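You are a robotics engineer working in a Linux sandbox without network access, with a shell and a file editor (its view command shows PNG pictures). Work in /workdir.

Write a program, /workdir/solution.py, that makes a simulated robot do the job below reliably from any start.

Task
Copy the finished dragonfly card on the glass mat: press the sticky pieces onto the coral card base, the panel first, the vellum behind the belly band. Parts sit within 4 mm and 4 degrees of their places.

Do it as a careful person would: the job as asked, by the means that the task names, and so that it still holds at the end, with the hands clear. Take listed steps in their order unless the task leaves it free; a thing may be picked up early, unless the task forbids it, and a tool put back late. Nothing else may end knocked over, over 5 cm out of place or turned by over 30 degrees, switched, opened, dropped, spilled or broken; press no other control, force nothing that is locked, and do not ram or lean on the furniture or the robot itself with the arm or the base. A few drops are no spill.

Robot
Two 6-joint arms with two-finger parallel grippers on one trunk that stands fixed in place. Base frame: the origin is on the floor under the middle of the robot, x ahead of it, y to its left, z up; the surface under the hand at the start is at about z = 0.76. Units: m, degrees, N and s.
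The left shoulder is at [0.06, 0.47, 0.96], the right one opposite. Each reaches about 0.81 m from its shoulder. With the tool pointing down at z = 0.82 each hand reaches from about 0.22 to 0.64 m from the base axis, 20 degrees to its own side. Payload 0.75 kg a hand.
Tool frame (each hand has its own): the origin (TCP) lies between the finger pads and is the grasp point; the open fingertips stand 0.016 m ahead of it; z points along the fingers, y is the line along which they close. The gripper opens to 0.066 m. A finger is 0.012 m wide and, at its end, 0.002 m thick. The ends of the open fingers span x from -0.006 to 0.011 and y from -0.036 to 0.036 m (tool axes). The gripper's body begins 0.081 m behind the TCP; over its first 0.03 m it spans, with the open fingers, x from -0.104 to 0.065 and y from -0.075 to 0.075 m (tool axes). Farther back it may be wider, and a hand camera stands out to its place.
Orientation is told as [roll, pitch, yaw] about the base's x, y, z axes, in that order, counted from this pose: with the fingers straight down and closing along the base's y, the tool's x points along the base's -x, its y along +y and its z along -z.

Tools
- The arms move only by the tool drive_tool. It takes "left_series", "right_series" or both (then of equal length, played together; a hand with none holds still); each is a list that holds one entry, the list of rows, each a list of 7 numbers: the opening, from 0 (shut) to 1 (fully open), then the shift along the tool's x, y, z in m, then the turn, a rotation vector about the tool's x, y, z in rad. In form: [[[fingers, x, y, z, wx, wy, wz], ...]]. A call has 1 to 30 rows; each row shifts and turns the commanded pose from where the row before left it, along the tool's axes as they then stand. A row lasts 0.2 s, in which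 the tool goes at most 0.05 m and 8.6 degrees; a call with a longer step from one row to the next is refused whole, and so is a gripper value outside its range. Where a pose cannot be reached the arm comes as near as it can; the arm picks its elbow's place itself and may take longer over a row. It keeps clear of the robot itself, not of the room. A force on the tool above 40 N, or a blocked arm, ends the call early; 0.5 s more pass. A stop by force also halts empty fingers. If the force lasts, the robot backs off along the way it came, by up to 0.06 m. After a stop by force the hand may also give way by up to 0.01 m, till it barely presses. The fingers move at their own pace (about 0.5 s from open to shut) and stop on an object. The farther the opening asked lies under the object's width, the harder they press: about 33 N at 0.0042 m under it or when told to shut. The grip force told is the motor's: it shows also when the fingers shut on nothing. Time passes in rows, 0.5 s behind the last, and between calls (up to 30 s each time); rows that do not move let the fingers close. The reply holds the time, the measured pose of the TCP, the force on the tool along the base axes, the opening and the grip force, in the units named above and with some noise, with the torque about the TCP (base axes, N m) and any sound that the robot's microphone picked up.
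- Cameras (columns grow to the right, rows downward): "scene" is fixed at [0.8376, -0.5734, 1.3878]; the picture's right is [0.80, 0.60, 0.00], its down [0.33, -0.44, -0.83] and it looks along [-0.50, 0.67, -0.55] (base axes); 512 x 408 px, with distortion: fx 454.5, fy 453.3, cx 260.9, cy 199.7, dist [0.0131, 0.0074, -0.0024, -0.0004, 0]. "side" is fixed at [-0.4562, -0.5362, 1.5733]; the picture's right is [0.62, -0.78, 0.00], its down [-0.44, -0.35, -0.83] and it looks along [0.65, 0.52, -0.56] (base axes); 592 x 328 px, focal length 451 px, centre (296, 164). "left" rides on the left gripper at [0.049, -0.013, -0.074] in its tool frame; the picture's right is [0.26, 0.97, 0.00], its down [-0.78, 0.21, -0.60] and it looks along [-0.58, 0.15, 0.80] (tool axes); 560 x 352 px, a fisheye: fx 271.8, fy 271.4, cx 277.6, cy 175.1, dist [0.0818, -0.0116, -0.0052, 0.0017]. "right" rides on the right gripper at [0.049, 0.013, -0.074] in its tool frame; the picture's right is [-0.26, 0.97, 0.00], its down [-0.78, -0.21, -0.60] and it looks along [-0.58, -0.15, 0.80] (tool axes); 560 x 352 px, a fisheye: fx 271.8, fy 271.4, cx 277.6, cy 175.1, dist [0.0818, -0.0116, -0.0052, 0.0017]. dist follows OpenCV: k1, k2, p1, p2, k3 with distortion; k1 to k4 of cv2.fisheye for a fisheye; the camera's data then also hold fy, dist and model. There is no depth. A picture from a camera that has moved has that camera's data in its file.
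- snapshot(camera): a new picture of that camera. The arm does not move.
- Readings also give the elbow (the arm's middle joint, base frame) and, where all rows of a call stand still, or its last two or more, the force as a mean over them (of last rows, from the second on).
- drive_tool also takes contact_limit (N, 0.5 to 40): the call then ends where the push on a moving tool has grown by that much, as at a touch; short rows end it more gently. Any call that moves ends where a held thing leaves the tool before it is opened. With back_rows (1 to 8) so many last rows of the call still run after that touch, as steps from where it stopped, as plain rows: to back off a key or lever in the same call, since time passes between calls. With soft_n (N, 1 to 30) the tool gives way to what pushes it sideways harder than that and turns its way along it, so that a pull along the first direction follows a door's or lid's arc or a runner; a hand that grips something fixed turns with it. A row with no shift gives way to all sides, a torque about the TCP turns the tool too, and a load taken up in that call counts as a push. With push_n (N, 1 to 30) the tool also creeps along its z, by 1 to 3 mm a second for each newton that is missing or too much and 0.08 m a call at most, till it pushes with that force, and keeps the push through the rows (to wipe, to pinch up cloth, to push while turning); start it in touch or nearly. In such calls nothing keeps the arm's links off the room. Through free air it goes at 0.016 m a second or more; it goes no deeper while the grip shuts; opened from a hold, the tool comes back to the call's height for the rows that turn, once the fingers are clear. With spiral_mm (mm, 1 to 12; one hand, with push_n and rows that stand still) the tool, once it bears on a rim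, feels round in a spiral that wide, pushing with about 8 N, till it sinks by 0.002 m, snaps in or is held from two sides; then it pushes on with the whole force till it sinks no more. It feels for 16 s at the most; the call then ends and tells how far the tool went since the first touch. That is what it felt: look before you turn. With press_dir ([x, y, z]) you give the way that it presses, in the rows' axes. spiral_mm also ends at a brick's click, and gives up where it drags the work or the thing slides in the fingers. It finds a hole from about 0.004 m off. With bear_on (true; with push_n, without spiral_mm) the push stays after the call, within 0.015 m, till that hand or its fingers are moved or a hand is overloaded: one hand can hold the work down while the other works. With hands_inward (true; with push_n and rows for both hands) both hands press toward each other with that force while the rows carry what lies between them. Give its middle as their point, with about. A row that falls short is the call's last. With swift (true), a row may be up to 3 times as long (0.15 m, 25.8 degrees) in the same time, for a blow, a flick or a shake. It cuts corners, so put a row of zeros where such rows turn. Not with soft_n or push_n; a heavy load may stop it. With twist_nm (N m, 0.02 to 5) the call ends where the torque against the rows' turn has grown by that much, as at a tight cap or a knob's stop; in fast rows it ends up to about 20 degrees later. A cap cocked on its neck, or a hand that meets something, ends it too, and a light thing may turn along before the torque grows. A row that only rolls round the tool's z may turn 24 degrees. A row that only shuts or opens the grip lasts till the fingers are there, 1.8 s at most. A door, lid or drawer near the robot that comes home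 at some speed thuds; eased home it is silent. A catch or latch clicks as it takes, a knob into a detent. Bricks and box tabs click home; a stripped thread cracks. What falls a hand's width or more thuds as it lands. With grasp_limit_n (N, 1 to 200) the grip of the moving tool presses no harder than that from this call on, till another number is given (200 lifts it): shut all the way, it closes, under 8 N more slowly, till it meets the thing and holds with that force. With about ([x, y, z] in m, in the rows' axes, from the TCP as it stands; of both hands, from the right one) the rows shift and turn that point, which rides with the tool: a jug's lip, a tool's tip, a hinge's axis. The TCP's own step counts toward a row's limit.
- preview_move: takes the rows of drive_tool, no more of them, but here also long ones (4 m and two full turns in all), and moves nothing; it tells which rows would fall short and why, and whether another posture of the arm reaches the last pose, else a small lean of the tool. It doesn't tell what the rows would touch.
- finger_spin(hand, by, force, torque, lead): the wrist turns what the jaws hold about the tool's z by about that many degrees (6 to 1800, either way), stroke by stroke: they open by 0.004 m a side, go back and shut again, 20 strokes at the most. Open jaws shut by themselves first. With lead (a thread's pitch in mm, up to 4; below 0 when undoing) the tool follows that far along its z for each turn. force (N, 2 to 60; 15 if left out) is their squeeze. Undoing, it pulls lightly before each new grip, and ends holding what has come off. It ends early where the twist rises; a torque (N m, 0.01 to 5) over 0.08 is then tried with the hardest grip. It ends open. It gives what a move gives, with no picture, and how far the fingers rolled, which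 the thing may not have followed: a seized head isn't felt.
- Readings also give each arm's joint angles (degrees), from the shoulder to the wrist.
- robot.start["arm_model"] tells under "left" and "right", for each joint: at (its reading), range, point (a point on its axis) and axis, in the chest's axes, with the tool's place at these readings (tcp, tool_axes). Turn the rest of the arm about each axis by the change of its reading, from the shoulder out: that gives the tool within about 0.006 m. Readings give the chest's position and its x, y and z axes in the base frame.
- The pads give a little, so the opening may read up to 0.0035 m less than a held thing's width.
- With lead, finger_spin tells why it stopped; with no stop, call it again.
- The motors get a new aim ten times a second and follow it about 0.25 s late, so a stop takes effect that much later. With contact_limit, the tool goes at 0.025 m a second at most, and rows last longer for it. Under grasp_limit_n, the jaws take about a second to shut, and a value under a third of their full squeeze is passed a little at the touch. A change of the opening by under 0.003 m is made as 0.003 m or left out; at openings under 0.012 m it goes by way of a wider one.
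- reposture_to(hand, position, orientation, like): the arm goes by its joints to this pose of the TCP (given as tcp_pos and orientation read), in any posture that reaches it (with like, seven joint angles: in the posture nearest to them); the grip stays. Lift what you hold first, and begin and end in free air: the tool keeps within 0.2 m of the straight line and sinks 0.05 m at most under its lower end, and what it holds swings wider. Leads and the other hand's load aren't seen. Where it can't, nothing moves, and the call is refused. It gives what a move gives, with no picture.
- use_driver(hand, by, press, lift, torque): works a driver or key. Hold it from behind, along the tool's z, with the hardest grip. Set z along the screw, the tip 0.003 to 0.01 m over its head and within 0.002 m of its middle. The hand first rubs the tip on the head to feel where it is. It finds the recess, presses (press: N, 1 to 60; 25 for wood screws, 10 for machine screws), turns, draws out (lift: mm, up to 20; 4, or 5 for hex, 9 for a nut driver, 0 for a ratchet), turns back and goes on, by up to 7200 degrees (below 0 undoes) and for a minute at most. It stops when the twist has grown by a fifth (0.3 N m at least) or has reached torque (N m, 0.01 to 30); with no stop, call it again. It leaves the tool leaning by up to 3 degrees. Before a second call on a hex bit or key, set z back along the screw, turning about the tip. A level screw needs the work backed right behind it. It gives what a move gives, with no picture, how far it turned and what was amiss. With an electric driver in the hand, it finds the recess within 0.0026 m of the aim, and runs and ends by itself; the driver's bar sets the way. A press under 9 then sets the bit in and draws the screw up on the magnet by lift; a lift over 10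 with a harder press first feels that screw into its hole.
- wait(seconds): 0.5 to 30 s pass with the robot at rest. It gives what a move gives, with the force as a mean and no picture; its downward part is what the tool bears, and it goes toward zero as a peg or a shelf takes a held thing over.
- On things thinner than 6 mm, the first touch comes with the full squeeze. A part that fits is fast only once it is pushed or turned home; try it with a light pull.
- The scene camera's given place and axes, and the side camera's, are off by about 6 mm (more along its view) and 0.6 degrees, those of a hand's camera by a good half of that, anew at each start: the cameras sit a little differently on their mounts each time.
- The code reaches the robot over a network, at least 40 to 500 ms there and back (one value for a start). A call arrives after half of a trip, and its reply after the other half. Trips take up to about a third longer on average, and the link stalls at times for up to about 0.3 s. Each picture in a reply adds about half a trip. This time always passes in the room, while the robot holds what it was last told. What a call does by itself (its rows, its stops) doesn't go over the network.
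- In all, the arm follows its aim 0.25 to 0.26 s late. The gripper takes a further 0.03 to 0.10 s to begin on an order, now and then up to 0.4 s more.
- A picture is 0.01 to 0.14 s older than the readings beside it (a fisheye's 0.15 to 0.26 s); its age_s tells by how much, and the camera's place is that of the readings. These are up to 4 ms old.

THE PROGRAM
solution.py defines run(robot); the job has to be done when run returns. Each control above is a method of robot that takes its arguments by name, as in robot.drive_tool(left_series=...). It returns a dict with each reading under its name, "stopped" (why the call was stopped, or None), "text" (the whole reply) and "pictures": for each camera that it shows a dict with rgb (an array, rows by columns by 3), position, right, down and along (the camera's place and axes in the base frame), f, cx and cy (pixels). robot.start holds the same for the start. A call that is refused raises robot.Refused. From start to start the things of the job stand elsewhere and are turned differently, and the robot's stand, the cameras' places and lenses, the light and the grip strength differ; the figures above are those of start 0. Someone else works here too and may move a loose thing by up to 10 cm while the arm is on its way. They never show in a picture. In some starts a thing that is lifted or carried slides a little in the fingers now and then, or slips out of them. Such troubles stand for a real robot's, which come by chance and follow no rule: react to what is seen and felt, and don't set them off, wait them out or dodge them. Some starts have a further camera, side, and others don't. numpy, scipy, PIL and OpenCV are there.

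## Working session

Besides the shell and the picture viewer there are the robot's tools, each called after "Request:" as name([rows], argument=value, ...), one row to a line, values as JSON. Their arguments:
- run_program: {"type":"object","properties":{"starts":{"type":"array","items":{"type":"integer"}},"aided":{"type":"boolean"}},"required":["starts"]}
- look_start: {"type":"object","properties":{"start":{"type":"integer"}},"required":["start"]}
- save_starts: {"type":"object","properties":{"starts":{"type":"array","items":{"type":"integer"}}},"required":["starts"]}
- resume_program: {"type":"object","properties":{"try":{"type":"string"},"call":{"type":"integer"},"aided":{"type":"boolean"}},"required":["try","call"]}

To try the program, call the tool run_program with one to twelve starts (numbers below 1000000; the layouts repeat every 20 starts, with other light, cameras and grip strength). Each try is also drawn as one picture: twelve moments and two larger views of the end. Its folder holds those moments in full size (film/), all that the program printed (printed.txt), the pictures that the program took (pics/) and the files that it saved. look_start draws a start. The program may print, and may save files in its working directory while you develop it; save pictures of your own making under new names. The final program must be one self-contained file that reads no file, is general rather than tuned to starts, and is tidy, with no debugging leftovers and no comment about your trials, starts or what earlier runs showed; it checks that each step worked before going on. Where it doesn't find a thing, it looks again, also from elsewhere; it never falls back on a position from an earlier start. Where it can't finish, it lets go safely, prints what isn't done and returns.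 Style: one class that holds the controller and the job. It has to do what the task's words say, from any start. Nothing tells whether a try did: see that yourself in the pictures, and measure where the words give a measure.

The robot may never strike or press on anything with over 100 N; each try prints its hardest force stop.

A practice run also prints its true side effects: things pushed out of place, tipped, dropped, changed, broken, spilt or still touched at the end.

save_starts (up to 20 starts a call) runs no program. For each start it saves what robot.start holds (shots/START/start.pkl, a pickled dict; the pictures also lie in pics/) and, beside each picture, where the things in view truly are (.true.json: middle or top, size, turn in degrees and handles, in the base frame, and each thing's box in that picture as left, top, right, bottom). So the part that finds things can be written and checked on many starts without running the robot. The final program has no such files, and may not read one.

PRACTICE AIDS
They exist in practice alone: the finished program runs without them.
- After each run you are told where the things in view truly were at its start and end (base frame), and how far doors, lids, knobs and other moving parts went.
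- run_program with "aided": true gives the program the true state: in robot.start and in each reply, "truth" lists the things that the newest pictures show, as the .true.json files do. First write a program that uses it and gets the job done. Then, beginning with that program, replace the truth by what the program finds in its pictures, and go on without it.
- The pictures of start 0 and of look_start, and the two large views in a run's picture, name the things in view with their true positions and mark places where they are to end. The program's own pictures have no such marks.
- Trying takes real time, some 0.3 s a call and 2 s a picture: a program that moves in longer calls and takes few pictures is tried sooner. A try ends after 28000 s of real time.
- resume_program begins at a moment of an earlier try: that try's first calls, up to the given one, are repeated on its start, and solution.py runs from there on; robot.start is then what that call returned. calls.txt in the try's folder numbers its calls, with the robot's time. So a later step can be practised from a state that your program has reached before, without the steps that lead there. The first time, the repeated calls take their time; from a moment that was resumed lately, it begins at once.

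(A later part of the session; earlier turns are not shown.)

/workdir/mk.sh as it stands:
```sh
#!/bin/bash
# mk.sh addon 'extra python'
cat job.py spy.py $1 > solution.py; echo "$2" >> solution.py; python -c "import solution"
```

```bash
cd /workdir; cat drop2.py; for d in runs/056_*; do echo "== $d"; tail -1 $d/printed.txt | cut -c1-700; done
```

```text
class Done(Exception): pass
class Drop(Dev):
    def slip(m,name,h,f):
        m.say('INJECT',name,'%.2f'%f,fmt(show(m.where(name))))
        m.set_grip(h,m.things[name].width+6*MM,HOLD_FORCE); m.set_grip(h,0,HOLD_FORCE)
        m.say('FELL',name,'%.2f'%f,m.robot.tr(name))
        t=m.robot.truth[TN[name]]; m.fell=f"{name[:5]} z{t['centre'][2]} t{t['tilt']} @{len(m.robot.log)-1}"; m.errs=0
        raise InterruptedError('injected')
    def hover(m,name,height,slant,pace):
        t=m.robot.truth[TN[name]]; good=t['centre'][2]>.785 and norm(np.subtract(t['centre'],m.where(name)[:3,3]))<.008
        if m.fell: m.res.append(m.fell+(' OK' if good else ' BADHOLD')+'*'*m.errs); m.fell=None
        goal=m.raised(name,m.release_pose(name),height,slant); start=m.stance('right')[0]; g=gap(start,goal)
        room=(m.where('card')[1,3]-.085-m.where(name)[1,3])
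        if m.left and room>.02:
            m.left-=1; f=m.rng.uniform(.005,room*(.7 if m.left else 1))/g[1]; g=g*f
            m.line('right',frame(rotation(g[3:])@start[:3,:3],start[:3,3]+g[:3]),pace); m.slip(name,'right',f)
        m.line('right',goal,pace); m.line('right',shift(z=-15*MM)@goal,pace)
        m.put(name,m.laid_flat(name),spread(1.5,.3,.5,1.5)); m.set_grip('right',m.things[name].width+8*MM,HOLD_FORCE); m.rise('right',15*MM)
        raise Done
    def recover(m): m.errs+=1; super().recover()
    def work(m):
        m.reposture('left', level(0.38, 0.3, PARKED) @ leaning('left')); m.reposture('right', level(0.39, -0.03, LOOKOUT) @ leaning('right'))
        m.find_card(); m.find_board()
        for name in m.names:
            m.left=2; m.fell=None; m.errs=-1
            try: m.attach(name)
            except Done: pass
            except RuntimeError as e:
                m.res.append(f'{m.fell} FAILED {str(e)[-14:]}'); m.give_up()
TRIES=6
def run(robot):
    global print
    spy=Spy(robot); m=Drop(spy); spy.m=m; m.res=[]
    m.rng=np.random.default_rng(int(abs(robot.start['right_tcp_pos'][0]*1e4*7+robot.start['left_tcp_pos'][1]*1e4)))
    m.names=['band']+list(m.rng.permutation(['large dragonfly','label','small dragonfly','butterfly']))
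    def print(*a): spy.notes.append(f'{len(spy.log)-1} PRINT '+' '.join(map(str,a)))
    try: m.work()
    except TimeoutError: _print('CUT OFF BY MY TIME GUARD',m.fell)
    finally: spy.dump(); _print(len(spy.log),'calls',' | '.join(m.res))
== runs/056_start33
360 calls band z0.783 t0 @26 OK* | band z0.775 t6 @49 OK* | large z0.766 t12 @94 OK** | large z0.769 t20 @135 OK* | small z0.77 t0 @180 OK* | small z0.784 t0 @204 OK* | label z0.769 t0 @246 OK* | label z0.766 t9 @270 OK* | butte z0.784 t0 @313 OK* | butte z0.77 t0 @334 OK*
== runs/056_start34
410 calls band z0.778 t11 @28 OK* | band z0.781 t2 @53 OK* | small z0.789 t0 @95 OK* | small z0.77 t0 @118 OK* | large z0.775 t18 @157 OK**** | large z0.77 t9 @246 OK* | butte z0.774 t40 @293 OK* | butte z0.77 t0 @319 OK* | label z0.783 t0 @363 OK* | label z0.778 t20 @383 OK*
== runs/056_start35
345 calls band z0.773 t11 @28 OK* | band z0.78 t2 @51 OK* | large z0.77 t7 @93 OK* | large z0.771 t9 @118 OK* | label z0.769 t0 @159 OK* | label z0.78 t24 @186 OK* | small z0.77 t0 @231 OK* | small z0.77 t0 @250 OK* | butte z0.784 t0 @293 OK* | butte z0.77 t0 @317 OK*
== runs/056_start36
469 calls band z0.783 t0 @24 OK* | band z0.773 t11 @48 OK* | butte z0.775 t38 @92 FAILED t to its place | small z0.778 t35 @167 OK* | small z0.77 t0 @191 OK* | label z0.776 t15 @231 BADHOLD* | label z0.777 t25 @256 FAILED t to its place | large z0.769 t15 @353 BADHOLD**** | large z0.769 t19 @440 OK*
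== runs/056_start37
468 calls band z0.769 t0 @26 OK** | band z0.775 t6 @63 OK* | small z0.778 t34 @108 F FAILED not to be seen | label z0.788 t0 @191 OK* | None FAILED t to its place
== runs/056_start39
459 calls band z0.775 t11 @27 OK* | band z0.775 t6 @48 OK* | small z0.77 t0 @90 OK* | small z0.762 t0 @113 BADHOLD* | label z0.788 t0 @156 OK* | label z0.761 t0 @180 FAILED t to its place | butte z0.771 t17 @264 FAILED t to its place | None FAILED t to its place
== runs/056_start41
286 calls band z0.783 t0 @28 OK* | band z0.775 t6 @51 OK* | label z0.788 t0 @97 OK* | label z0.788 t0 @116 OK* | butte z0.778 t78 @158 FAILED not to be seen | small z0.77 t0 @195 OK* | small z0.77 t0 @218 OK* | None FAILED not to be seen
== runs/056_start42
303 calls band z0.783 t0 @24 OK* | band z0.783 t0 @43 OK* | small z0.775 t22 @84 OK* | small z0.77 t0 @108 BADHOLD* | label z0.774 t31 @153 F BADHOLD* | label z0.776 t15 @189 OK* | butte z0.77 t0 @229 BADHOLD* | butte z0.77 t12 @255 BADHOLD* | None FAILED not to be seen
== runs/056_start43
416 calls band z0.779 t11 @26 OK* | band z0.774 t5 @46 OK* | large z0.77 t6 @90 OK** | large z0.77 t6 @134 OK* | small z0.78 t41 @180 FAILED not to be seen | butte z0.77 t0 @257 OK* | butte z0.77 t0 @282 OK* | label z0.769 t0 @327 BADHOLD** | label z0.769 t0 @375 FAILED t to its place
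== runs/056_start44
372 calls band z0.783 t0 @24 OK* | band z0.775 t6 @43 OK* | large z0.77 t6 @85 OK* | large z0.77 t23 @111 OK* | butte z0.784 t0 @154 FAILED not to be seen | small z0.78 t41 @212 OK* | small z0.77 t0 @245 OK* | label z0.769 t0 @290 OK** | label z0.768 t13 @324 OK**
== runs/056_start45
474 calls band z0.783 t0 @26 OK* | band z0.775 t6 @49 OK* | butte z0.77 t0 @97 OK* | butte z0.77 t0 @123 OK* | label z0.781 t28 @165 OK* | label z0.769 t0 @189 FAILED t to its place |  F F F F F F FAILED t to its place
== runs/056_start46
391 calls band z0.782 t12 @24 OK* | band z0.769 t0 @44 OK* | butte z0.77 t0 @86 OK* | butte z0.762 t0 @109 OK*** | large z0.77 t7 @190 OK* | large z0.764 t7 @216 OK* | small z0.782 t49 @252 FAILED not to be seen | label z0.777 t16 @298 OK* | label z0.769 t17 @322 FAILED t to its place
```

```bash
cd /workdir; cp job.py job_v13.py; ./mk.sh drop2.py "LIMIT=38*60; TRIES=7"; tail -3 solution.py
```

```text
    except TimeoutError: _print('CUT OFF BY MY TIME GUARD',m.fell)
    finally: spy.dump(); _print(len(spy.log),'calls',' | '.join(m.res))
LIMIT=38*60; TRIES=7
```

Request:
run_program(starts=[33,34,35,36,37,39,41,42,43,44,45,46], aided=true)

```text
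start 33: the program ran to its end; ended at 648 s after 316 calls; force stops 0; side effects: none; picture: runs/061_start33/film.png
truly, at the start (base frame, m): embossed coral panel middle [0.369, 0.197, 0.799], turned -90.0 degrees; vellum strip middle [0.284, -0.247, 0.782], turned -93.0 degrees; pearled belly band middle [0.339, -0.25, 0.783], turned -93.0 degrees; sentiment label middle [0.391, -0.308, 0.783], turned -93.0 degrees; die-cut butterfly middle [0.303, -0.346, 0.784], turned -93.0 degrees; small dragonfly middle [0.44, -0.309, 0.784], turned -93.0 degrees; large dragonfly middle [0.418, -0.203, 0.784], turned -93.0 degrees; coral card base middle [0.385, 0.0, 0.777], turned -90.0 degrees; card platform middle [0.385, 0.0, 0.769], turned -90.0 degrees; yellow blending tool middle [0.56, -0.355, 0.796], turned -90.0 degrees; wooden stamp middle [0.535, -0.455, 0.772], turned -82.0 degrees; panel board middle [0.369, 0.197, 0.779], turned -90.0 degrees; topper board middle [0.359, -0.251, 0.771], turned -93.0 degrees; wooden stamp middle [0.6, -0.44, 0.772], turned -96.0 degrees; pink blending tool middle [0.63, -0.355, 0.796], turned -90.0 degrees; coral dye pad lid middle [0.606, -0.244, 0.778], turned -66.0 degrees
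truly, at the end (base frame, m): embossed coral panel middle [0.369, 0.197, 0.799], turned -90.0 degrees; vellum strip middle [0.284, -0.247, 0.782], turned -94.0 degrees; pearled belly band middle [0.34, -0.002, 0.778], turned -90.0 degrees; sentiment label middle [0.434, -0.036, 0.779], turned -92.0 degrees; die-cut butterfly middle [0.349, -0.24, 0.777], turned -87.0 degrees; small dragonfly middle [0.397, -0.031, 0.78], turned -90.0 degrees; large dragonfly middle [0.354, 0.027, 0.78], turned -90.0 degrees; coral card base middle [0.385, 0.0, 0.777], turned -90.0 degrees; panel board middle [0.369, 0.197, 0.779], turned -90.0 degrees; card platform middle [0.385, 0.0, 0.769], turned -90.0 degrees; topper board middle [0.359, -0.252, 0.771], turned -94.0 degrees; pink dye pad lid middle [0.589, -0.207, 0.778], turned -66.0 degrees; pink dye ink pad middle [0.589, -0.207, 0.773], turned -66.0 degrees; orange card flap middle [0.635, -0.075, 0.768], turned to -0.0 degrees (shut 0.0, open 178.0); coral dye pad lid middle [0.606, -0.244, 0.778], turned -66.0 degrees; coral dye ink pad middle [0.606, -0.244, 0.773], turned -66.0 degrees
truly, parts that move: orange card flap turns from 0 (shut) to 178 (open) degrees: -0 at the start, -0 to -0 on the way, -0 at the end; dragonfly greeting card front turns from 0 (shut) to 178 (open) degrees: -0 at the start, -0 to -0 on the way, -0 at the end; peach card blank front turns from 0 (shut) to 178 (open) degrees: 2.4 at the start, 2.4 to 2.4 on the way, 2.4 at the end; leaf folder flap turns from 0 (shut) to 178 (open) degrees: -0 at the start, -0 to -0 on the way, -0 at the end
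317 calls band z0.783 t0 @24 OK* | band z0.775 t6 @45 OK* | large z0.766 t12 @88 OK** | large z0.769 t20 @131 OK* | small z0.77 t0 @170 OK* | small z0.784 t0 @190 OK* | label z0.769 t0 @228 OK* | label z0.766 t9 @250 OK* | butte z0.777 t78 @294 FAILED not to be seen

start 34: the program ran to its end; ended at 658 s after 316 calls; force stops 0; side effects: none; picture: runs/061_start34/film.png
truly, at the start (base frame, m): embossed coral panel middle [0.382, 0.209, 0.799], turned -89.0 degrees; vellum strip middle [0.273, -0.213, 0.782], turned -91.0 degrees; pearled belly band middle [0.328, -0.214, 0.783], turned -91.0 degrees; sentiment label middle [0.382, -0.269, 0.783], turned -91.0 degrees; die-cut butterfly middle [0.297, -0.312, 0.784], turned -91.0 degrees; small dragonfly middle [0.431, -0.268, 0.784], turned -91.0 degrees; large dragonfly middle [0.405, -0.163, 0.784], turned -91.0 degrees; coral card base middle [0.385, 0.0, 0.777], turned -90.0 degrees; card platform middle [0.385, 0.0, 0.769], turned -90.0 degrees; topper board middle [0.348, -0.214, 0.771], turned -91.0 degrees; panel board middle [0.382, 0.209, 0.779], turned -89.0 degrees; yellow blending tool middle [0.56, -0.355, 0.796], turned -90.0 degrees; pink dye pad lid middle [0.599, -0.213, 0.778], turned -65.0 degrees; wooden stamp middle [0.535, -0.455, 0.772], turned -82.0 degrees; pink dye ink pad middle [0.599, -0.213, 0.773], turned -65.0 degrees; coral dye pad lid middle [0.617, -0.25, 0.778], turned -65.0 degrees
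truly, at the end (base frame, m): embossed coral panel middle [0.382, 0.209, 0.799], turned -89.0 degrees; vellum strip middle [0.274, -0.215, 0.782], turned -90.0 degrees; pearled belly band middle [0.341, -0.002, 0.778], turned -90.0 degrees; sentiment label middle [0.433, -0.033, 0.779], turned -90.0 degrees; die-cut butterfly middle [0.441, 0.032, 0.78], turned -90.0 degrees; small dragonfly middle [0.395, -0.033, 0.78], turned -90.0 degrees; large dragonfly middle [0.357, 0.029, 0.78], turned -90.0 degrees; coral card base middle [0.385, 0.0, 0.777], turned -90.0 degrees; card platform middle [0.385, 0.0, 0.769], turned -90.0 degrees; topper board middle [0.349, -0.215, 0.771], turned -90.0 degrees; orange card flap middle [0.641, -0.08, 0.768], turned to -0.0 degrees (shut 0.0, open 178.0); panel board middle [0.382, 0.209, 0.779], turned -89.0 degrees; pink dye pad lid middle [0.599, -0.213, 0.778], turned -65.0 degrees; orange greeting card middle [0.684, -0.092, 0.767], turned -109.0 degrees; glass craft mat middle [0.7, -0.006, 0.763], turned -89.0 degrees; dragonfly greeting card front middle [0.7, 0.045, 0.771], turned to -0.0 degrees (shut 0.0, open 178.0)
truly, parts that move: orange card flap turns from 0 (shut) to 178 (open) degrees: -0 at the start, -0 to -0 on the way, -0 at the end; peach card blank front turns from 0 (shut) to 178 (open) degrees: 2.4 at the start, 2.4 to 2.4 on the way, 2.4 at the end; leaf folder flap turns from 0 (shut) to 178 (open) degrees: -0 at the start, -0 to -0 on the way, -0 at the end; dragonfly greeting card front turns from 0 (shut) to 178 (open) degrees: -0 at the start, -0 to -0 on the way, -0 at the end
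317 calls band z0.778 t11 @28 OK* | band z0.781 t2 @48 OK* | small z0.789 t0 @84 OK* | small z0.77 t0 @110 OK* | large z0.776 t19 @149 OK* | butte z0.774 t43 @213 OK* | butte z0.77 t0 @235 OK* | label z0.783 t0 @274 OK* | label z0.779 t21 @294 OK*

start 35: the program ran to its end; ended at 1461 s after 646 calls; force stops 0; side effects: none; picture: runs/061_start35/film.png
truly, at the start (base frame, m): embossed coral panel middle [0.368, 0.329, 0.799], turned -93.0 degrees; vellum strip middle [0.282, -0.134, 0.782], turned -90.0 degrees; pearled belly band middle [0.337, -0.134, 0.783], turned -90.0 degrees; sentiment label middle [0.392, -0.189, 0.783], turned -90.0 degrees; die-cut butterfly middle [0.307, -0.232, 0.784], turned -90.0 degrees; small dragonfly middle [0.441, -0.186, 0.784], turned -90.0 degrees; large dragonfly middle [0.413, -0.082, 0.784], turned -90.0 degrees; topper board middle [0.357, -0.134, 0.771], turned -90.0 degrees; coral card base middle [0.385, 0.1, 0.777], turned -90.0 degrees; card platform middle [0.385, 0.1, 0.769], turned -90.0 degrees; pink dye pad lid middle [0.588, -0.115, 0.778], turned -65.0 degrees; yellow blending tool middle [0.56, -0.255, 0.796], turned -90.0 degrees; pink dye ink pad middle [0.588, -0.115, 0.773], turned -65.0 degrees; coral dye pad lid middle [0.605, -0.152, 0.778], turned -65.0 degrees; coral dye ink pad middle [0.605, -0.152, 0.773], turned -65.0 degrees; panel board middle [0.368, 0.329, 0.779], turned -93.0 degrees
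truly, at the end (base frame, m): embossed coral panel middle [0.368, 0.329, 0.799], turned -93.0 degrees; vellum strip middle [0.282, -0.133, 0.782], turned -91.0 degrees; pearled belly band middle [0.336, 0.097, 0.778], turned -89.0 degrees; sentiment label middle [0.46, -0.044, 0.769], turned -177.0 degrees; die-cut butterfly middle [0.306, -0.231, 0.784], turned -91.0 degrees; small dragonfly middle [0.453, -0.182, 0.772], turned -91.0 degrees; large dragonfly middle [0.356, 0.127, 0.78], turned -87.0 degrees; topper board middle [0.357, -0.134, 0.771], turned -91.0 degrees; panel board middle [0.368, 0.329, 0.779], turned -93.0 degrees; yellow blending tool middle [0.56, -0.255, 0.796], turned -90.0 degrees; wooden stamp middle [0.535, -0.355, 0.772], turned -82.0 degrees; coral card base middle [0.385, 0.1, 0.777], turned -90.0 degrees; pink dye pad lid middle [0.588, -0.115, 0.778], turned -65.0 degrees; pink dye ink pad middle [0.588, -0.115, 0.773], turned -65.0 degrees; coral dye pad lid middle [0.605, -0.152, 0.778], turned -65.0 degrees; card platform middle [0.385, 0.1, 0.769], turned -90.0 degrees
truly, parts that move: orange card flap turns from 0 (shut) to 178 (open) degrees: -0 at the start, -0 to -0 on the way, -0 at the end; leaf folder flap turns from 0 (shut) to 178 (open) degrees: -0 at the start, -0 to -0 on the way, -0 at the end; dragonfly greeting card front turns from 0 (shut) to 178 (open) degrees: -0 at the start, -0 to -0 on the way, -0 at the end
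647 calls band z0.773 t11 @28 OK* | band z0.78 t2 @51 OK* | large z0.77 t7 @92 OK* | large z0.765 t12 @112 OK* | label z0.769 t0 @158 OK* | label z0.774 t61 @182 FAILED t to its place | None FAILED t to its place | None FAILED t to its place

start 36: the program ran to its end; ended at 1008 s after 400 calls; force stops 2, the hardest at 43 N; side effects: none; picture: runs/061_start36/film.png
truly, at the start (base frame, m): embossed coral panel middle [0.366, 0.215, 0.799], turned -95.0 degrees; vellum strip middle [0.283, -0.253, 0.782], turned -90.0 degrees; pearled belly band middle [0.338, -0.253, 0.783], turned -90.0 degrees; sentiment label middle [0.394, -0.308, 0.783], turned -90.0 degrees; die-cut butterfly middle [0.309, -0.351, 0.784], turned -90.0 degrees; small dragonfly middle [0.442, -0.305, 0.784], turned -90.0 degrees; large dragonfly middle [0.414, -0.201, 0.784], turned -90.0 degrees; topper board middle [0.358, -0.253, 0.771], turned -90.0 degrees; coral card base middle [0.385, 0.0, 0.777], turned -90.0 degrees; card platform middle [0.385, 0.0, 0.769], turned -90.0 degrees; yellow blending tool middle [0.56, -0.355, 0.796], turned -90.0 degrees; wooden stamp middle [0.535, -0.455, 0.772], turned -82.0 degrees; panel board middle [0.366, 0.215, 0.779], turned -95.0 degrees; pink blending tool middle [0.63, -0.355, 0.796], turned -90.0 degrees; wooden stamp middle [0.6, -0.44, 0.772], turned -96.0 degrees; coral dye pad lid middle [0.617, -0.242, 0.778], turned -65.0 degrees
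truly, at the end (base frame, m): embossed coral panel middle [0.366, 0.215, 0.799], turned -95.0 degrees; vellum strip middle [0.285, -0.246, 0.782], turned -90.0 degrees; pearled belly band middle [0.341, 0.002, 0.778], turned -91.0 degrees; sentiment label middle [0.408, -0.186, 0.774], turned 91.0 degrees; die-cut butterfly middle [0.357, -0.211, 0.77], turned -69.0 degrees; small dragonfly middle [0.404, -0.155, 0.772], turned -87.0 degrees; large dragonfly middle [0.396, -0.188, 0.771], turned -78.0 degrees; topper board middle [0.36, -0.245, 0.771], turned -90.0 degrees; coral card base middle [0.385, 0.0, 0.777], turned -90.0 degrees; card platform middle [0.385, 0.0, 0.769], turned -90.0 degrees; pink dye pad lid middle [0.6, -0.205, 0.778], turned -65.0 degrees; pink dye ink pad middle [0.6, -0.205, 0.773], turned -65.0 degrees; coral dye pad lid middle [0.617, -0.242, 0.778], turned -65.0 degrees; panel board middle [0.366, 0.215, 0.779], turned -95.0 degrees; coral dye ink pad middle [0.617, -0.242, 0.773], turned -65.0 degrees; yellow blending tool middle [0.56, -0.355, 0.796], turned -90.0 degrees
truly, parts that move: peach card blank front turns from 0 (shut) to 178 (open) degrees: 2.4 at the start, 2.4 to 2.4 on the way, 2.4 at the end; leaf folder flap turns from 0 (shut) to 178 (open) degrees: -0 at the start, -0 to -0 on the way, -0 at the end; orange card flap turns from 0 (shut) to 178 (open) degrees: -0 at the start, -0 to -0 on the way, -0 at the end
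401 calls band z0.783 t0 @25 OK* | band z0.773 t11 @49 OK* | butte z0.774 t39 @95 FAILED t to its place | small z0.778 t36 @178 FAILED not to be seen | label z0.773 t37 @233 FAILED not to be seen | None FAILED t to its place

start 37: the program ran to its end; ended at 1338 s after 633 calls; force stops 1, the hardest at 40 N; side effects: none; picture: runs/061_start37/film.png
truly, at the start (base frame, m): embossed coral panel middle [0.367, 0.274, 0.799], turned -90.0 degrees; vellum strip middle [0.287, -0.173, 0.782], turned -83.0 degrees; pearled belly band middle [0.341, -0.167, 0.783], turned -83.0 degrees; sentiment label middle [0.402, -0.215, 0.783], turned -83.0 degrees; die-cut butterfly middle [0.323, -0.268, 0.784], turned -83.0 degrees; small dragonfly middle [0.451, -0.206, 0.784], turned -83.0 degrees; large dragonfly middle [0.411, -0.106, 0.784], turned -83.0 degrees; coral card base middle [0.385, 0.1, 0.777], turned -90.0 degrees; card platform middle [0.385, 0.1, 0.769], turned -90.0 degrees; topper board middle [0.361, -0.164, 0.771], turned -83.0 degrees; panel board middle [0.367, 0.274, 0.779], turned -90.0 degrees; yellow blending tool middle [0.56, -0.255, 0.796], turned -90.0 degrees; wooden stamp middle [0.535, -0.355, 0.772], turned -82.0 degrees; pink dye pad lid middle [0.593, -0.107, 0.778], turned -65.0 degrees; coral dye pad lid middle [0.61, -0.144, 0.778], turned -65.0 degrees; pink dye ink pad middle [0.593, -0.107, 0.773], turned -65.0 degrees
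truly, at the end (base frame, m): embossed coral panel middle [0.367, 0.274, 0.799], turned -90.0 degrees; vellum strip middle [0.283, -0.165, 0.782], turned -82.0 degrees; pearled belly band middle [0.34, 0.095, 0.778], turned -90.0 degrees; sentiment label middle [0.477, -0.02, 0.761], turned -140.0 degrees; die-cut butterfly middle [0.358, -0.163, 0.77], turned -84.0 degrees; small dragonfly middle [0.429, -0.091, 0.772], turned -95.0 degrees; large dragonfly middle [0.388, -0.103, 0.77], turned -49.0 degrees; topper board middle [0.357, -0.155, 0.771], turned -82.0 degrees; pink dye pad lid middle [0.593, -0.107, 0.778], turned -65.0 degrees; coral card base middle [0.385, 0.1, 0.777], turned -90.0 degrees; card platform middle [0.385, 0.1, 0.769], turned -90.0 degrees; coral dye pad lid middle [0.61, -0.144, 0.778], turned -65.0 degrees; coral dye ink pad middle [0.61, -0.144, 0.773], turned -65.0 degrees; yellow blending tool middle [0.56, -0.255, 0.796], turned -90.0 degrees; panel board middle [0.367, 0.274, 0.779], turned -90.0 degrees; orange card flap middle [0.635, 0.026, 0.768], turned to -0.0 degrees (shut 0.0, open 178.0)
truly, parts that move: orange card flap turns from 0 (shut) to 178 (open) degrees: -0 at the start, -0 to -0 on the way, -0 at the end; dragonfly greeting card front turns from 0 (shut) to 178 (open) degrees: -0 at the start, -0 to -0 on the way, -0 at the end; leaf folder flap turns from 0 (shut) to 178 (open) degrees: -0 at the start, -0 to -0 on the way, -0 at the end
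634 calls band z0.769 t0 @28 OK* | band z0.775 t6 @50 OK* | small z0.778 t32 @87 OK** | small z0.773 t49 @130 FAILED t to its place | label z0.781 t26 @240 OK* | label z0.768 t14 @267 FAILED not to be seen | butte z0.77 t0 @309 FAILED t to its place | None FAILED t to its place

start 39: the program ran to its end; ended at 907 s after 456 calls; force stops 0; side effects: none; picture: runs/061_start39/film.png
truly, at the start (base frame, m): embossed coral panel middle [0.351, 0.301, 0.799], turned -87.0 degrees; vellum strip middle [0.291, -0.188, 0.782], turned -84.0 degrees; pearled belly band middle [0.346, -0.183, 0.783], turned -84.0 degrees; sentiment label middle [0.406, -0.232, 0.783], turned -84.0 degrees; die-cut butterfly middle [0.326, -0.284, 0.784], turned -84.0 degrees; small dragonfly middle [0.455, -0.225, 0.784], turned -84.0 degrees; large dragonfly middle [0.417, -0.124, 0.784], turned -84.0 degrees; coral card base middle [0.385, 0.1, 0.777], turned -90.0 degrees; card platform middle [0.385, 0.1, 0.769], turned -90.0 degrees; topper board middle [0.366, -0.181, 0.771], turned -84.0 degrees; panel board middle [0.351, 0.301, 0.779], turned -87.0 degrees; yellow blending tool middle [0.56, -0.255, 0.796], turned -90.0 degrees; pink dye pad lid middle [0.589, -0.107, 0.778], turned -66.0 degrees; wooden stamp middle [0.535, -0.355, 0.772], turned -82.0 degrees; coral dye pad lid middle [0.606, -0.144, 0.778], turned -66.0 degrees; pink dye ink pad middle [0.589, -0.107, 0.773], turned -66.0 degrees
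truly, at the end (base frame, m): embossed coral panel middle [0.351, 0.301, 0.799], turned -87.0 degrees; vellum strip middle [0.292, -0.189, 0.782], turned -84.0 degrees; pearled belly band middle [0.342, 0.105, 0.778], turned -90.0 degrees; sentiment label middle [0.431, 0.065, 0.779], turned -90.0 degrees; die-cut butterfly middle [0.356, -0.166, 0.776], turned -82.0 degrees; small dragonfly middle [0.397, 0.066, 0.78], turned -89.0 degrees; large dragonfly middle [0.356, 0.131, 0.78], turned -87.0 degrees; coral card base middle [0.385, 0.1, 0.777], turned -90.0 degrees; card platform middle [0.385, 0.1, 0.769], turned -90.0 degrees; panel board middle [0.351, 0.301, 0.779], turned -87.0 degrees; orange card flap middle [0.635, 0.025, 0.768], turned to -0.0 degrees (shut 0.0, open 178.0); topper board middle [0.366, -0.181, 0.771], turned -84.0 degrees; pink dye pad lid middle [0.589, -0.107, 0.778], turned -66.0 degrees; pink dye ink pad middle [0.589, -0.107, 0.773], turned -66.0 degrees; dragonfly greeting card front middle [0.696, 0.149, 0.771], turned to -0.0 degrees (shut 0.0, open 178.0); dragonfly greeting card middle [0.696, 0.149, 0.769], turned -85.0 degrees
truly, parts that move: leaf folder flap turns from 0 (shut) to 178 (open) degrees: -0 at the start, -0 to -0 on the way, -0 at the end; flower folder flap turns from 0 (shut) to 178 (open) degrees: -0 at the start, -0 to -0 on the way, -0 at the end; orange card flap turns from 0 (shut) to 178 (open) degrees: -0 at the start, -0 to -0 on the way, -0 at the end; dragonfly greeting card front turns from 0 (shut) to 178 (open) degrees: -0 at the start, -0 to -0 on the way, -0 at the end
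457 calls band z0.775 t11 @28 OK* | band z0.775 t6 @49 OK* | small z0.77 t0 @90 OK* | small z0.762 t0 @115 BADHOLD* | label z0.788 t0 @156 OK*** | label z0.761 t0 @252 BADHOLD** | butte z0.776 t44 @323 FAILED t to its place | large z0.769 t22 @407 OK* | large z0.765 t11 @431 OK*

start 41: the program ran to its end; ended at 744 s after 331 calls; force stops 0; side effects: none; picture: runs/061_start41/film.png
truly, at the start (base frame, m): embossed coral panel middle [0.385, 0.287, 0.799], turned -83.0 degrees; vellum strip middle [0.281, -0.165, 0.782], turned -86.0 degrees; pearled belly band middle [0.336, -0.161, 0.783], turned -86.0 degrees; sentiment label middle [0.395, -0.212, 0.783], turned -86.0 degrees; die-cut butterfly middle [0.313, -0.261, 0.784], turned -86.0 degrees; small dragonfly middle [0.444, -0.206, 0.784], turned -86.0 degrees; large dragonfly middle [0.408, -0.104, 0.784], turned -86.0 degrees; topper board middle [0.356, -0.159, 0.771], turned -86.0 degrees; coral card base middle [0.385, 0.1, 0.777], turned -90.0 degrees; card platform middle [0.385, 0.1, 0.769], turned -90.0 degrees; panel board middle [0.385, 0.287, 0.779], turned -83.0 degrees; yellow blending tool middle [0.56, -0.255, 0.796], turned -90.0 degrees; pink dye pad lid middle [0.591, -0.115, 0.778], turned -67.0 degrees; pink dye ink pad middle [0.591, -0.115, 0.773], turned -67.0 degrees; coral dye pad lid middle [0.607, -0.152, 0.778], turned -67.0 degrees; coral dye ink pad middle [0.607, -0.152, 0.773], turned -67.0 degrees
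truly, at the end (base frame, m): embossed coral panel middle [0.385, 0.287, 0.799], turned -83.0 degrees; vellum strip middle [0.281, -0.166, 0.782], turned -85.0 degrees; pearled belly band middle [0.34, 0.097, 0.778], turned -90.0 degrees; sentiment label middle [0.434, 0.065, 0.779], turned -89.0 degrees; die-cut butterfly middle [0.32, -0.252, 0.778], turned -39.0 degrees; small dragonfly middle [0.424, -0.058, 0.77], turned -41.0 degrees; large dragonfly middle [0.355, 0.124, 0.78], turned -79.0 degrees; coral card base middle [0.385, 0.1, 0.777], turned -90.0 degrees; card platform middle [0.385, 0.1, 0.769], turned -90.0 degrees; panel board middle [0.385, 0.287, 0.779], turned -83.0 degrees; topper board middle [0.355, -0.16, 0.771], turned -85.0 degrees; orange card flap middle [0.639, 0.016, 0.768], turned to -0.0 degrees (shut 0.0, open 178.0); pink dye pad lid middle [0.591, -0.115, 0.778], turned -67.0 degrees; pink dye ink pad middle [0.591, -0.115, 0.773], turned -67.0 degrees; dragonfly greeting card front middle [0.702, 0.139, 0.771], turned to -0.0 degrees (shut 0.0, open 178.0); dragonfly greeting card middle [0.702, 0.139, 0.769], turned -86.0 degrees
truly, parts that move: leaf folder flap turns from 0 (shut) to 178 (open) degrees: -0 at the start, -0 to -0 on the way, -0 at the end; orange card flap turns from 0 (shut) to 178 (open) degrees: -0 at the start, -0 to -0 on the way, -0 at the end; white card blank front turns from 0 (shut) to 178 (open) degrees: 2.4 at the start, 2.4 to 2.4 on the way, 2.4 at the end; dragonfly greeting card front turns from 0 (shut) to 178 (open) degrees: -0 at the start, -0 to -0 on the way, -0 at the end; pale pink greeting card front turns from 0 (shut) to 178 (open) degrees: -0 at the start, -0 to -0 on the way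, -0 at the end
332 calls band z0.783 t0 @27 OK* | band z0.775 t6 @50 OK* | label z0.788 t0 @87 OK* | label z0.788 t0 @119 OK* | butte z0.778 t71 @169 FAILED not to be seen | small z0.777 t29 @208 FAILED not to be seen | large z0.777 t23 @282 OK* | large z0.765 t11 @307 BADHOLD*

start 42: the program ran to its end; ended at 928 s after 444 calls; force stops 0; side effects: none; picture: runs/061_start42/film.png
truly, at the start (base frame, m): embossed coral panel middle [0.349, 0.212, 0.799], turned -92.0 degrees; vellum strip middle [0.289, -0.234, 0.782], turned -91.0 degrees; pearled belly band middle [0.344, -0.235, 0.783], turned -91.0 degrees; sentiment label middle [0.398, -0.29, 0.783], turned -91.0 degrees; die-cut butterfly middle [0.312, -0.333, 0.784], turned -91.0 degrees; small dragonfly middle [0.447, -0.288, 0.784], turned -91.0 degrees; large dragonfly middle [0.42, -0.184, 0.784], turned -91.0 degrees; topper board middle [0.364, -0.235, 0.771], turned -91.0 degrees; coral card base middle [0.385, 0.0, 0.777], turned -90.0 degrees; card platform middle [0.385, 0.0, 0.769], turned -90.0 degrees; yellow blending tool middle [0.56, -0.355, 0.796], turned -90.0 degrees; pink dye pad lid middle [0.584, -0.213, 0.778], turned -66.0 degrees; coral dye pad lid middle [0.6, -0.25, 0.778], turned -66.0 degrees; pink dye ink pad middle [0.584, -0.213, 0.773], turned -66.0 degrees; coral dye ink pad middle [0.6, -0.25, 0.773], turned -66.0 degrees; panel board middle [0.349, 0.212, 0.779], turned -92.0 degrees
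truly, at the end (base frame, m): embossed coral panel middle [0.349, 0.212, 0.799], turned -92.0 degrees; vellum strip middle [0.291, -0.234, 0.782], turned -90.0 degrees; pearled belly band middle [0.345, 0.005, 0.778], turned -89.0 degrees; sentiment label middle [0.439, -0.025, 0.779], turned -89.0 degrees; die-cut butterfly middle [0.438, 0.033, 0.78], turned -88.0 degrees; small dragonfly middle [0.442, -0.27, 0.776], turned -47.0 degrees; large dragonfly middle [0.352, 0.03, 0.781], turned -88.0 degrees; coral card base middle [0.39, 0.008, 0.777], turned -89.0 degrees; card platform middle [0.39, 0.008, 0.769], turned -89.0 degrees; panel board middle [0.349, 0.212, 0.779], turned -92.0 degrees; topper board middle [0.366, -0.234, 0.771], turned -90.0 degrees; orange card flap middle [0.629, -0.081, 0.768], turned to -0.0 degrees (shut 0.0, open 178.0); dragonfly greeting card front middle [0.69, 0.043, 0.771], turned to -0.0 degrees (shut 0.0, open 178.0); dragonfly greeting card middle [0.69, 0.043, 0.769], turned -84.0 degrees; pink dye pad lid middle [0.584, -0.213, 0.778], turned -66.0 degrees; pink dye ink pad middle [0.584, -0.213, 0.773], turned -66.0 degrees
truly, parts that move: orange card flap turns from 0 (shut) to 178 (open) degrees: -0 at the start, -0 to -0 on the way, -0 at the end; leaf folder flap turns from 0 (shut) to 178 (open) degrees: -0 at the start, -0 to -0 on the way, -0 at the end; dragonfly greeting card front turns from 0 (shut) to 178 (open) degrees: -0 at the start, -0 to -0 on the way, -0 at the end
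445 calls band z0.783 t0 @30 OK* | band z0.783 t0 @53 OK* | small z0.775 t22 @89 FAILED not to be seen | label z0.778 t18 @144 OK* | label z0.788 t0 @163 OK* | butte z0.77 t0 @216 OK* | butte z0.763 t18 @241 OK**** | large z0.77 t6 @365 OK** | large z0.77 t6 @416 OK*

start 43: the program ran to its end; ended at 736 s after 328 calls; force stops 0; side effects: none; picture: runs/061_start43/film.png
truly, at the start (base frame, m): embossed coral panel middle [0.361, 0.217, 0.799], turned -93.0 degrees; vellum strip middle [0.291, -0.24, 0.782], turned -82.0 degrees; pearled belly band middle [0.345, -0.233, 0.783], turned -82.0 degrees; sentiment label middle [0.407, -0.28, 0.783], turned -82.0 degrees; die-cut butterfly middle [0.329, -0.334, 0.784], turned -82.0 degrees; small dragonfly middle [0.455, -0.27, 0.784], turned -82.0 degrees; large dragonfly middle [0.413, -0.171, 0.784], turned -82.0 degrees; yellow blending tool middle [0.56, -0.355, 0.796], turned -90.0 degrees; wooden stamp middle [0.535, -0.455, 0.772], turned -82.0 degrees; pink blending tool middle [0.63, -0.355, 0.796], turned -90.0 degrees; wooden stamp middle [0.6, -0.44, 0.772], turned -96.0 degrees; coral card base middle [0.385, 0.0, 0.777], turned -90.0 degrees; card platform middle [0.385, 0.0, 0.769], turned -90.0 degrees; coral dye pad lid middle [0.6, -0.243, 0.778], turned -67.0 degrees; topper board middle [0.365, -0.23, 0.771], turned -82.0 degrees; coral dye ink pad middle [0.6, -0.243, 0.773], turned -67.0 degrees
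truly, at the end (base frame, m): embossed coral panel middle [0.361, 0.217, 0.799], turned -93.0 degrees; vellum strip middle [0.291, -0.24, 0.782], turned -82.0 degrees; pearled belly band middle [0.34, 0.001, 0.778], turned -90.0 degrees; sentiment label middle [0.434, -0.032, 0.779], turned -91.0 degrees; die-cut butterfly middle [0.44, 0.033, 0.78], turned -89.0 degrees; small dragonfly middle [0.434, -0.251, 0.77], turned -39.0 degrees; large dragonfly middle [0.355, 0.025, 0.78], turned -89.0 degrees; coral card base middle [0.385, 0.0, 0.777], turned -90.0 degrees; card platform middle [0.385, 0.0, 0.769], turned -90.0 degrees; orange card flap middle [0.632, -0.075, 0.768], turned to -0.0 degrees (shut 0.0, open 178.0); topper board middle [0.366, -0.23, 0.771], turned -82.0 degrees; pink dye pad lid middle [0.584, -0.206, 0.778], turned -67.0 degrees; pink dye ink pad middle [0.584, -0.206, 0.773], turned -67.0 degrees; panel board middle [0.361, 0.217, 0.779], turned -93.0 degrees; orange greeting card middle [0.674, -0.089, 0.767], turned -112.0 degrees; glass craft mat middle [0.694, -0.004, 0.763], turned -91.0 degrees
truly, parts that move: orange card flap turns from 0 (shut) to 178 (open) degrees: -0 at the start, -0 to -0 on the way, -0 at the end; dragonfly greeting card front turns from 0 (shut) to 178 (open) degrees: -0 at the start, -0 to -0 on the way, -0 at the end; peach card blank front turns from 0 (shut) to 178 (open) degrees: 2.4 at the start, 2.4 to 2.4 on the way, 2.4 at the end
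329 calls band z0.779 t11 @24 OK* | band z0.774 t5 @46 OK* | large z0.77 t6 @88 OK* | large z0.77 t7 @113 OK* | small z0.78 t42 @154 FAILED not to be seen | butte z0.77 t0 @219 OK* | butte z0.77 t0 @241 OK* | label z0.779 t20 @281 OK* | label z0.769 t0 @303 OK*

start 44: the program ran to its end; ended at 1008 s after 516 calls; force stops 0; side effects: none; picture: runs/061_start44/film.png
truly, at the start (base frame, m): embossed coral panel middle [0.421, 0.171, 0.799], turned -90.0 degrees; vellum strip middle [0.335, -0.246, 0.782], turned -92.0 degrees; pearled belly band middle [0.39, -0.248, 0.783], turned -92.0 degrees; sentiment label middle [0.443, -0.304, 0.783], turned -92.0 degrees; die-cut butterfly middle [0.357, -0.345, 0.784], turned -92.0 degrees; small dragonfly middle [0.492, -0.303, 0.784], turned -92.0 degrees; large dragonfly middle [0.467, -0.198, 0.784], turned -92.0 degrees; coral card base middle [0.435, 0.0, 0.777], turned -90.0 degrees; card platform middle [0.435, 0.0, 0.769], turned -90.0 degrees; panel board middle [0.421, 0.171, 0.779], turned -90.0 degrees; topper board middle [0.41, -0.248, 0.771], turned -92.0 degrees; yellow blending tool middle [0.61, -0.355, 0.796], turned -90.0 degrees; wooden stamp middle [0.585, -0.455, 0.772], turned -82.0 degrees; pink dye pad lid middle [0.651, -0.215, 0.778], turned -66.0 degrees; pink dye ink pad middle [0.651, -0.215, 0.773], turned -66.0 degrees; coral dye pad lid middle [0.667, -0.253, 0.778], turned -66.0 degrees
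truly, at the end (base frame, m): embossed coral panel middle [0.421, 0.171, 0.799], turned -90.0 degrees; vellum strip middle [0.339, -0.244, 0.782], turned -91.0 degrees; pearled belly band middle [0.388, -0.003, 0.778], turned -87.0 degrees; sentiment label middle [0.461, -0.188, 0.769], turned -91.0 degrees; die-cut butterfly middle [0.489, 0.033, 0.78], turned -88.0 degrees; small dragonfly middle [0.44, -0.031, 0.78], turned -89.0 degrees; large dragonfly middle [0.404, 0.029, 0.78], turned -90.0 degrees; topper board middle [0.414, -0.246, 0.771], turned -91.0 degrees; pink dye pad lid middle [0.651, -0.215, 0.778], turned -66.0 degrees; pink dye ink pad middle [0.651, -0.215, 0.773], turned -66.0 degrees; coral card base middle [0.435, 0.0, 0.777], turned -90.0 degrees; card platform middle [0.435, 0.0, 0.769], turned -90.0 degrees; coral dye pad lid middle [0.667, -0.253, 0.778], turned -66.0 degrees; coral dye ink pad middle [0.667, -0.253, 0.773], turned -66.0 degrees; yellow blending tool middle [0.61, -0.355, 0.796], turned -90.0 degrees; orange card flap middle [0.697, -0.084, 0.768], turned to -0.0 degrees (shut 0.0, open 178.0)
truly, parts that move: orange card flap turns from 0 (shut) to 178 (open) degrees: -0 at the start, -0 to -0 on the way, -0 at the end; peach card blank front turns from 0 (shut) to 178 (open) degrees: 2.4 at the start, 2.4 to 2.4 on the way, 2.4 at the end; dragonfly greeting card front turns from 0 (shut) to 178 (open) degrees: -0 at the start, -0 to -0 on the way, -0 at the end
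517 calls band z0.783 t0 @25 OK* | band z0.775 t6 @44 OK* | large z0.77 t6 @83 OK*** | large z0.77 t6 @159 OK* | butte z0.784 t0 @208 OK* | butte z0.764 t18 @232 BADHOLD* | small z0.77 t0 @272 OK* | small z0.762 t0 @294 OK* | label z0.769 t0 @337 FAILED t to its place

start 45: the program ran to its end; ended at 675 s after 293 calls; force stops 0; side effects: none; picture: runs/061_start45/film.png
truly, at the start (base frame, m): embossed coral panel middle [0.362, 0.301, 0.799], turned -93.0 degrees; vellum strip middle [0.291, -0.137, 0.782], turned -91.0 degrees; pearled belly band middle [0.346, -0.138, 0.783], turned -91.0 degrees; sentiment label middle [0.4, -0.195, 0.783], turned -91.0 degrees; die-cut butterfly middle [0.314, -0.236, 0.784], turned -91.0 degrees; small dragonfly middle [0.449, -0.193, 0.784], turned -91.0 degrees; large dragonfly middle [0.424, -0.089, 0.784], turned -91.0 degrees; topper board middle [0.366, -0.139, 0.771], turned -91.0 degrees; coral card base middle [0.385, 0.1, 0.777], turned -90.0 degrees; card platform middle [0.385, 0.1, 0.769], turned -90.0 degrees; panel board middle [0.362, 0.301, 0.779], turned -93.0 degrees; yellow blending tool middle [0.56, -0.255, 0.796], turned -90.0 degrees; pink dye pad lid middle [0.581, -0.122, 0.778], turned -66.0 degrees; pink dye ink pad middle [0.581, -0.122, 0.773], turned -66.0 degrees; coral dye pad lid middle [0.598, -0.159, 0.778], turned -66.0 degrees; coral dye ink pad middle [0.598, -0.159, 0.773], turned -66.0 degrees
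truly, at the end (base frame, m): embossed coral panel middle [0.362, 0.301, 0.799], turned -93.0 degrees; vellum strip middle [0.29, -0.137, 0.782], turned -92.0 degrees; pearled belly band middle [0.341, 0.101, 0.778], turned -89.0 degrees; sentiment label middle [0.437, 0.088, 0.779], turned -97.0 degrees; die-cut butterfly middle [0.442, 0.134, 0.78], turned -88.0 degrees; small dragonfly middle [0.395, 0.066, 0.78], turned -91.0 degrees; large dragonfly middle [0.47, -0.213, 0.771], turned 55.0 degrees; coral card base middle [0.385, 0.1, 0.777], turned -90.0 degrees; card platform middle [0.385, 0.1, 0.769], turned -90.0 degrees; topper board middle [0.365, -0.139, 0.771], turned -92.0 degrees; panel board middle [0.362, 0.301, 0.779], turned -93.0 degrees; orange card flap middle [0.627, 0.009, 0.768], turned to -0.0 degrees (shut 0.0, open 178.0); pink dye pad lid middle [0.581, -0.122, 0.778], turned -66.0 degrees; pink dye ink pad middle [0.581, -0.122, 0.773], turned -66.0 degrees; orange greeting card middle [0.669, -0.003, 0.767], turned -111.0 degrees; glass craft mat middle [0.687, 0.082, 0.763], turned -90.0 degrees
truly, parts that move: leaf folder flap turns from 0 (shut) to 178 (open) degrees: -0 at the start, -0 to -0 on the way, -0 at the end; flower folder flap turns from 0 (shut) to 178 (open) degrees: -0 at the start, -0 to -0 on the way, -0 at the end; orange card flap turns from 0 (shut) to 178 (open) degrees: -0 at the start, -0 to -0 on the way, -0 at the end; dragonfly greeting card front turns from 0 (shut) to 178 (open) degrees: -0 at the start, -0 to -0 on the way, -0 at the end
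294 calls band z0.783 t0 @25 OK* | band z0.776 t7 @47 OK* | butte z0.77 t0 @90 OK* | butte z0.77 t0 @115 OK* | label z0.769 t0 @155 OK* | label z0.771 t4 @181 OK* | None FAILED not to be seen | small z0.777 t31 @248 OK* | small z0.77 t0 @273 OK*

start 46: the program ran to its end; ended at 964 s after 452 calls; force stops 2, the hardest at 40 N; side effects: none; picture: runs/061_start46/film.png
truly, at the start (base frame, m): embossed coral panel middle [0.377, 0.312, 0.799], turned -90.0 degrees; vellum strip middle [0.284, -0.157, 0.782], turned -90.0 degrees; pearled belly band middle [0.339, -0.157, 0.783], turned -90.0 degrees; sentiment label middle [0.394, -0.212, 0.783], turned -90.0 degrees; die-cut butterfly middle [0.31, -0.255, 0.784], turned -90.0 degrees; small dragonfly middle [0.443, -0.209, 0.784], turned -90.0 degrees; large dragonfly middle [0.415, -0.105, 0.784], turned -90.0 degrees; coral card base middle [0.385, 0.1, 0.777], turned -90.0 degrees; card platform middle [0.385, 0.1, 0.769], turned -90.0 degrees; panel board middle [0.377, 0.312, 0.779], turned -90.0 degrees; topper board middle [0.359, -0.157, 0.771], turned -90.0 degrees; orange card flap middle [0.637, 0.015, 0.768], turned to -0.0 degrees (shut 0.0, open 178.0); yellow blending tool middle [0.56, -0.255, 0.796], turned -90.0 degrees; dragonfly greeting card front middle [0.696, 0.141, 0.771], turned to -0.0 degrees (shut 0.0, open 178.0); dragonfly greeting card middle [0.696, 0.14, 0.769], turned -84.0 degrees; glass craft mat middle [0.696, 0.089, 0.763], turned -89.0 degrees
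truly, at the end (base frame, m): embossed coral panel middle [0.377, 0.312, 0.799], turned -90.0 degrees; vellum strip middle [0.294, -0.144, 0.782], turned -89.0 degrees; pearled belly band middle [0.341, 0.104, 0.778], turned -90.0 degrees; sentiment label middle [0.415, -0.103, 0.769], turned -90.0 degrees; die-cut butterfly middle [0.328, -0.232, 0.776], turned -128.0 degrees; small dragonfly middle [0.394, 0.07, 0.78], turned -90.0 degrees; large dragonfly middle [0.355, 0.13, 0.78], turned -90.0 degrees; topper board middle [0.369, -0.143, 0.771], turned -89.0 degrees; pink dye pad lid middle [0.594, -0.117, 0.778], turned -65.0 degrees; pink dye ink pad middle [0.594, -0.117, 0.773], turned -65.0 degrees; coral dye pad lid middle [0.611, -0.154, 0.778], turned -65.0 degrees; coral dye ink pad middle [0.611, -0.154, 0.773], turned -65.0 degrees; yellow blending tool middle [0.56, -0.255, 0.796], turned -90.0 degrees; coral card base middle [0.386, 0.103, 0.777], turned -90.0 degrees; panel board middle [0.377, 0.312, 0.779], turned -90.0 degrees; card platform middle [0.386, 0.103, 0.769], turned -90.0 degrees
truly, parts that move: orange card flap turns from 0 (shut) to 178 (open) degrees: -0 at the start, -0 to -0 on the way, -0 at the end; dragonfly greeting card front turns from 0 (shut) to 178 (open) degrees: -0 at the start, -0 to -0 on the way, -0 at the end; leaf folder flap turns from 0 (shut) to 178 (open) degrees: -0 at the start, -0 to -0 on the way, -0 at the end; flower folder flap turns from 0 (shut) to 178 (open) degrees: -0 at the start, -0 to -0 on the way, -0 at the end; white card blank front turns from 0 (shut) to 178 (open) degrees: 2.4 at the start, 2.4 to 2.4 on the way, 2.4 at the end
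453 calls band z0.781 t12 @28 OK* | band z0.769 t0 @53 OK* | None FAILED not to be seen | large z0.771 t25 @138 OK* | large z0.77 t22 @161 OK*** | small z0.784 t0 @255 OK* | small z0.768 t27 @274 OK* | label z0.769 t0 @317 FAILED t to its place
```

```bash
cd /workdir; echo ==45; awk '$1>=190 && $1<=216' runs/061_start45/notes.txt | grep -v FAIL | cut -c1-190; echo ==46; awk '$1>=66 && $1<=100' runs/061_start46/notes.txt | grep -v FAIL| cut -c1-190
```

```text
==45
191   fit r label ok 0.98 [418.9 -34.6 770.5 0.1 2.6 -87.0] d [0.1 0.1 -0.1 -1.7 0.5 -0.0] T[0.419, -0.034, 0.771] -86.0 t4
197   alight 6 [-0.1 -0.4 0.2 -0.2 -0.2 0.3]
199   grip r 0.0 -> 0.0131 3.8
200   grip r 0.0 -> 0.0128 8.5
201 lay label t=448
204   grip r 21.0 -> 0.0208 0.0
205 attach large dragonfly t=457
205 find_topper large dragonfly t=457
208   grip r 66.0 -> 0.0659 0.0
209 survey right board t=464
211   fit r board ok 0.80 [364.4 -136.1 768.0 -0.0 0.0 -92.2] d [-2.0 0.4 -0.0 -0.0 0.0 -0.5] T[0.366, -0.139, 0.771] -92.0 t0
==46
67   alight 4 [0.2 0.5 0.5 0.0 -0.1 0.1]
69   grip r 0.0 -> 0.0264 5.0
70   grip r 0.0 -> 0.0262 8.6
71 lay band t=140
74   grip r 34.5 -> 0.0342 0.1
75 attach butterfly t=150
75 find_topper butterfly t=150
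78   grip r 66.0 -> 0.066 0.2
79   fit r butterfly ok 1.00 [310.7 -254.9 786.2 -0.0 -0.0 -90.2] d [2.5 -0.2 0.4 -0.0 0.0 0.1] T[0.31, -0.255, 0.784] -90.0 t0
79  in_place butterfly False [388.5 -130.3 2.2 -0.0 -0.0 0.1]
79 pick butterfly t=158
80   grip r 34.5 -> 0.035 0.0
82   fit r butterfly ok 0.91 [310.4 -254.7 786.3 -0.0 0.0 -90.1] d [-0.2 -0.3 0.1 -0.0 0.0 0.1] T[0.31, -0.255, 0.784] -90.0 t0
90   alight 8 [2.3 -1.7 0.4 0.4 -0.1 -0.6]
92   settle 2 [0.2 0.7 0.4 0.2 0.1 -0.0] 0.9
93   grip r 0.0 -> 0.0185 7.1
94   grip r 0.0 -> 0.0184 8.4
95 STOPPED stopped in row 14 (right hand): the held thing left the tool; the commanded pose is now the measured one
95 PRINT Working on the butterfly: stopped in row 14 (right hand): the held thing left the tool; the commanded pose is now the measured one.
95 RECOVER
96   grip r 8.0 -> 0.008 0.1
97 find_topper butterfly t=205
98   grip r 66.0 -> 0.0659 0.1
```

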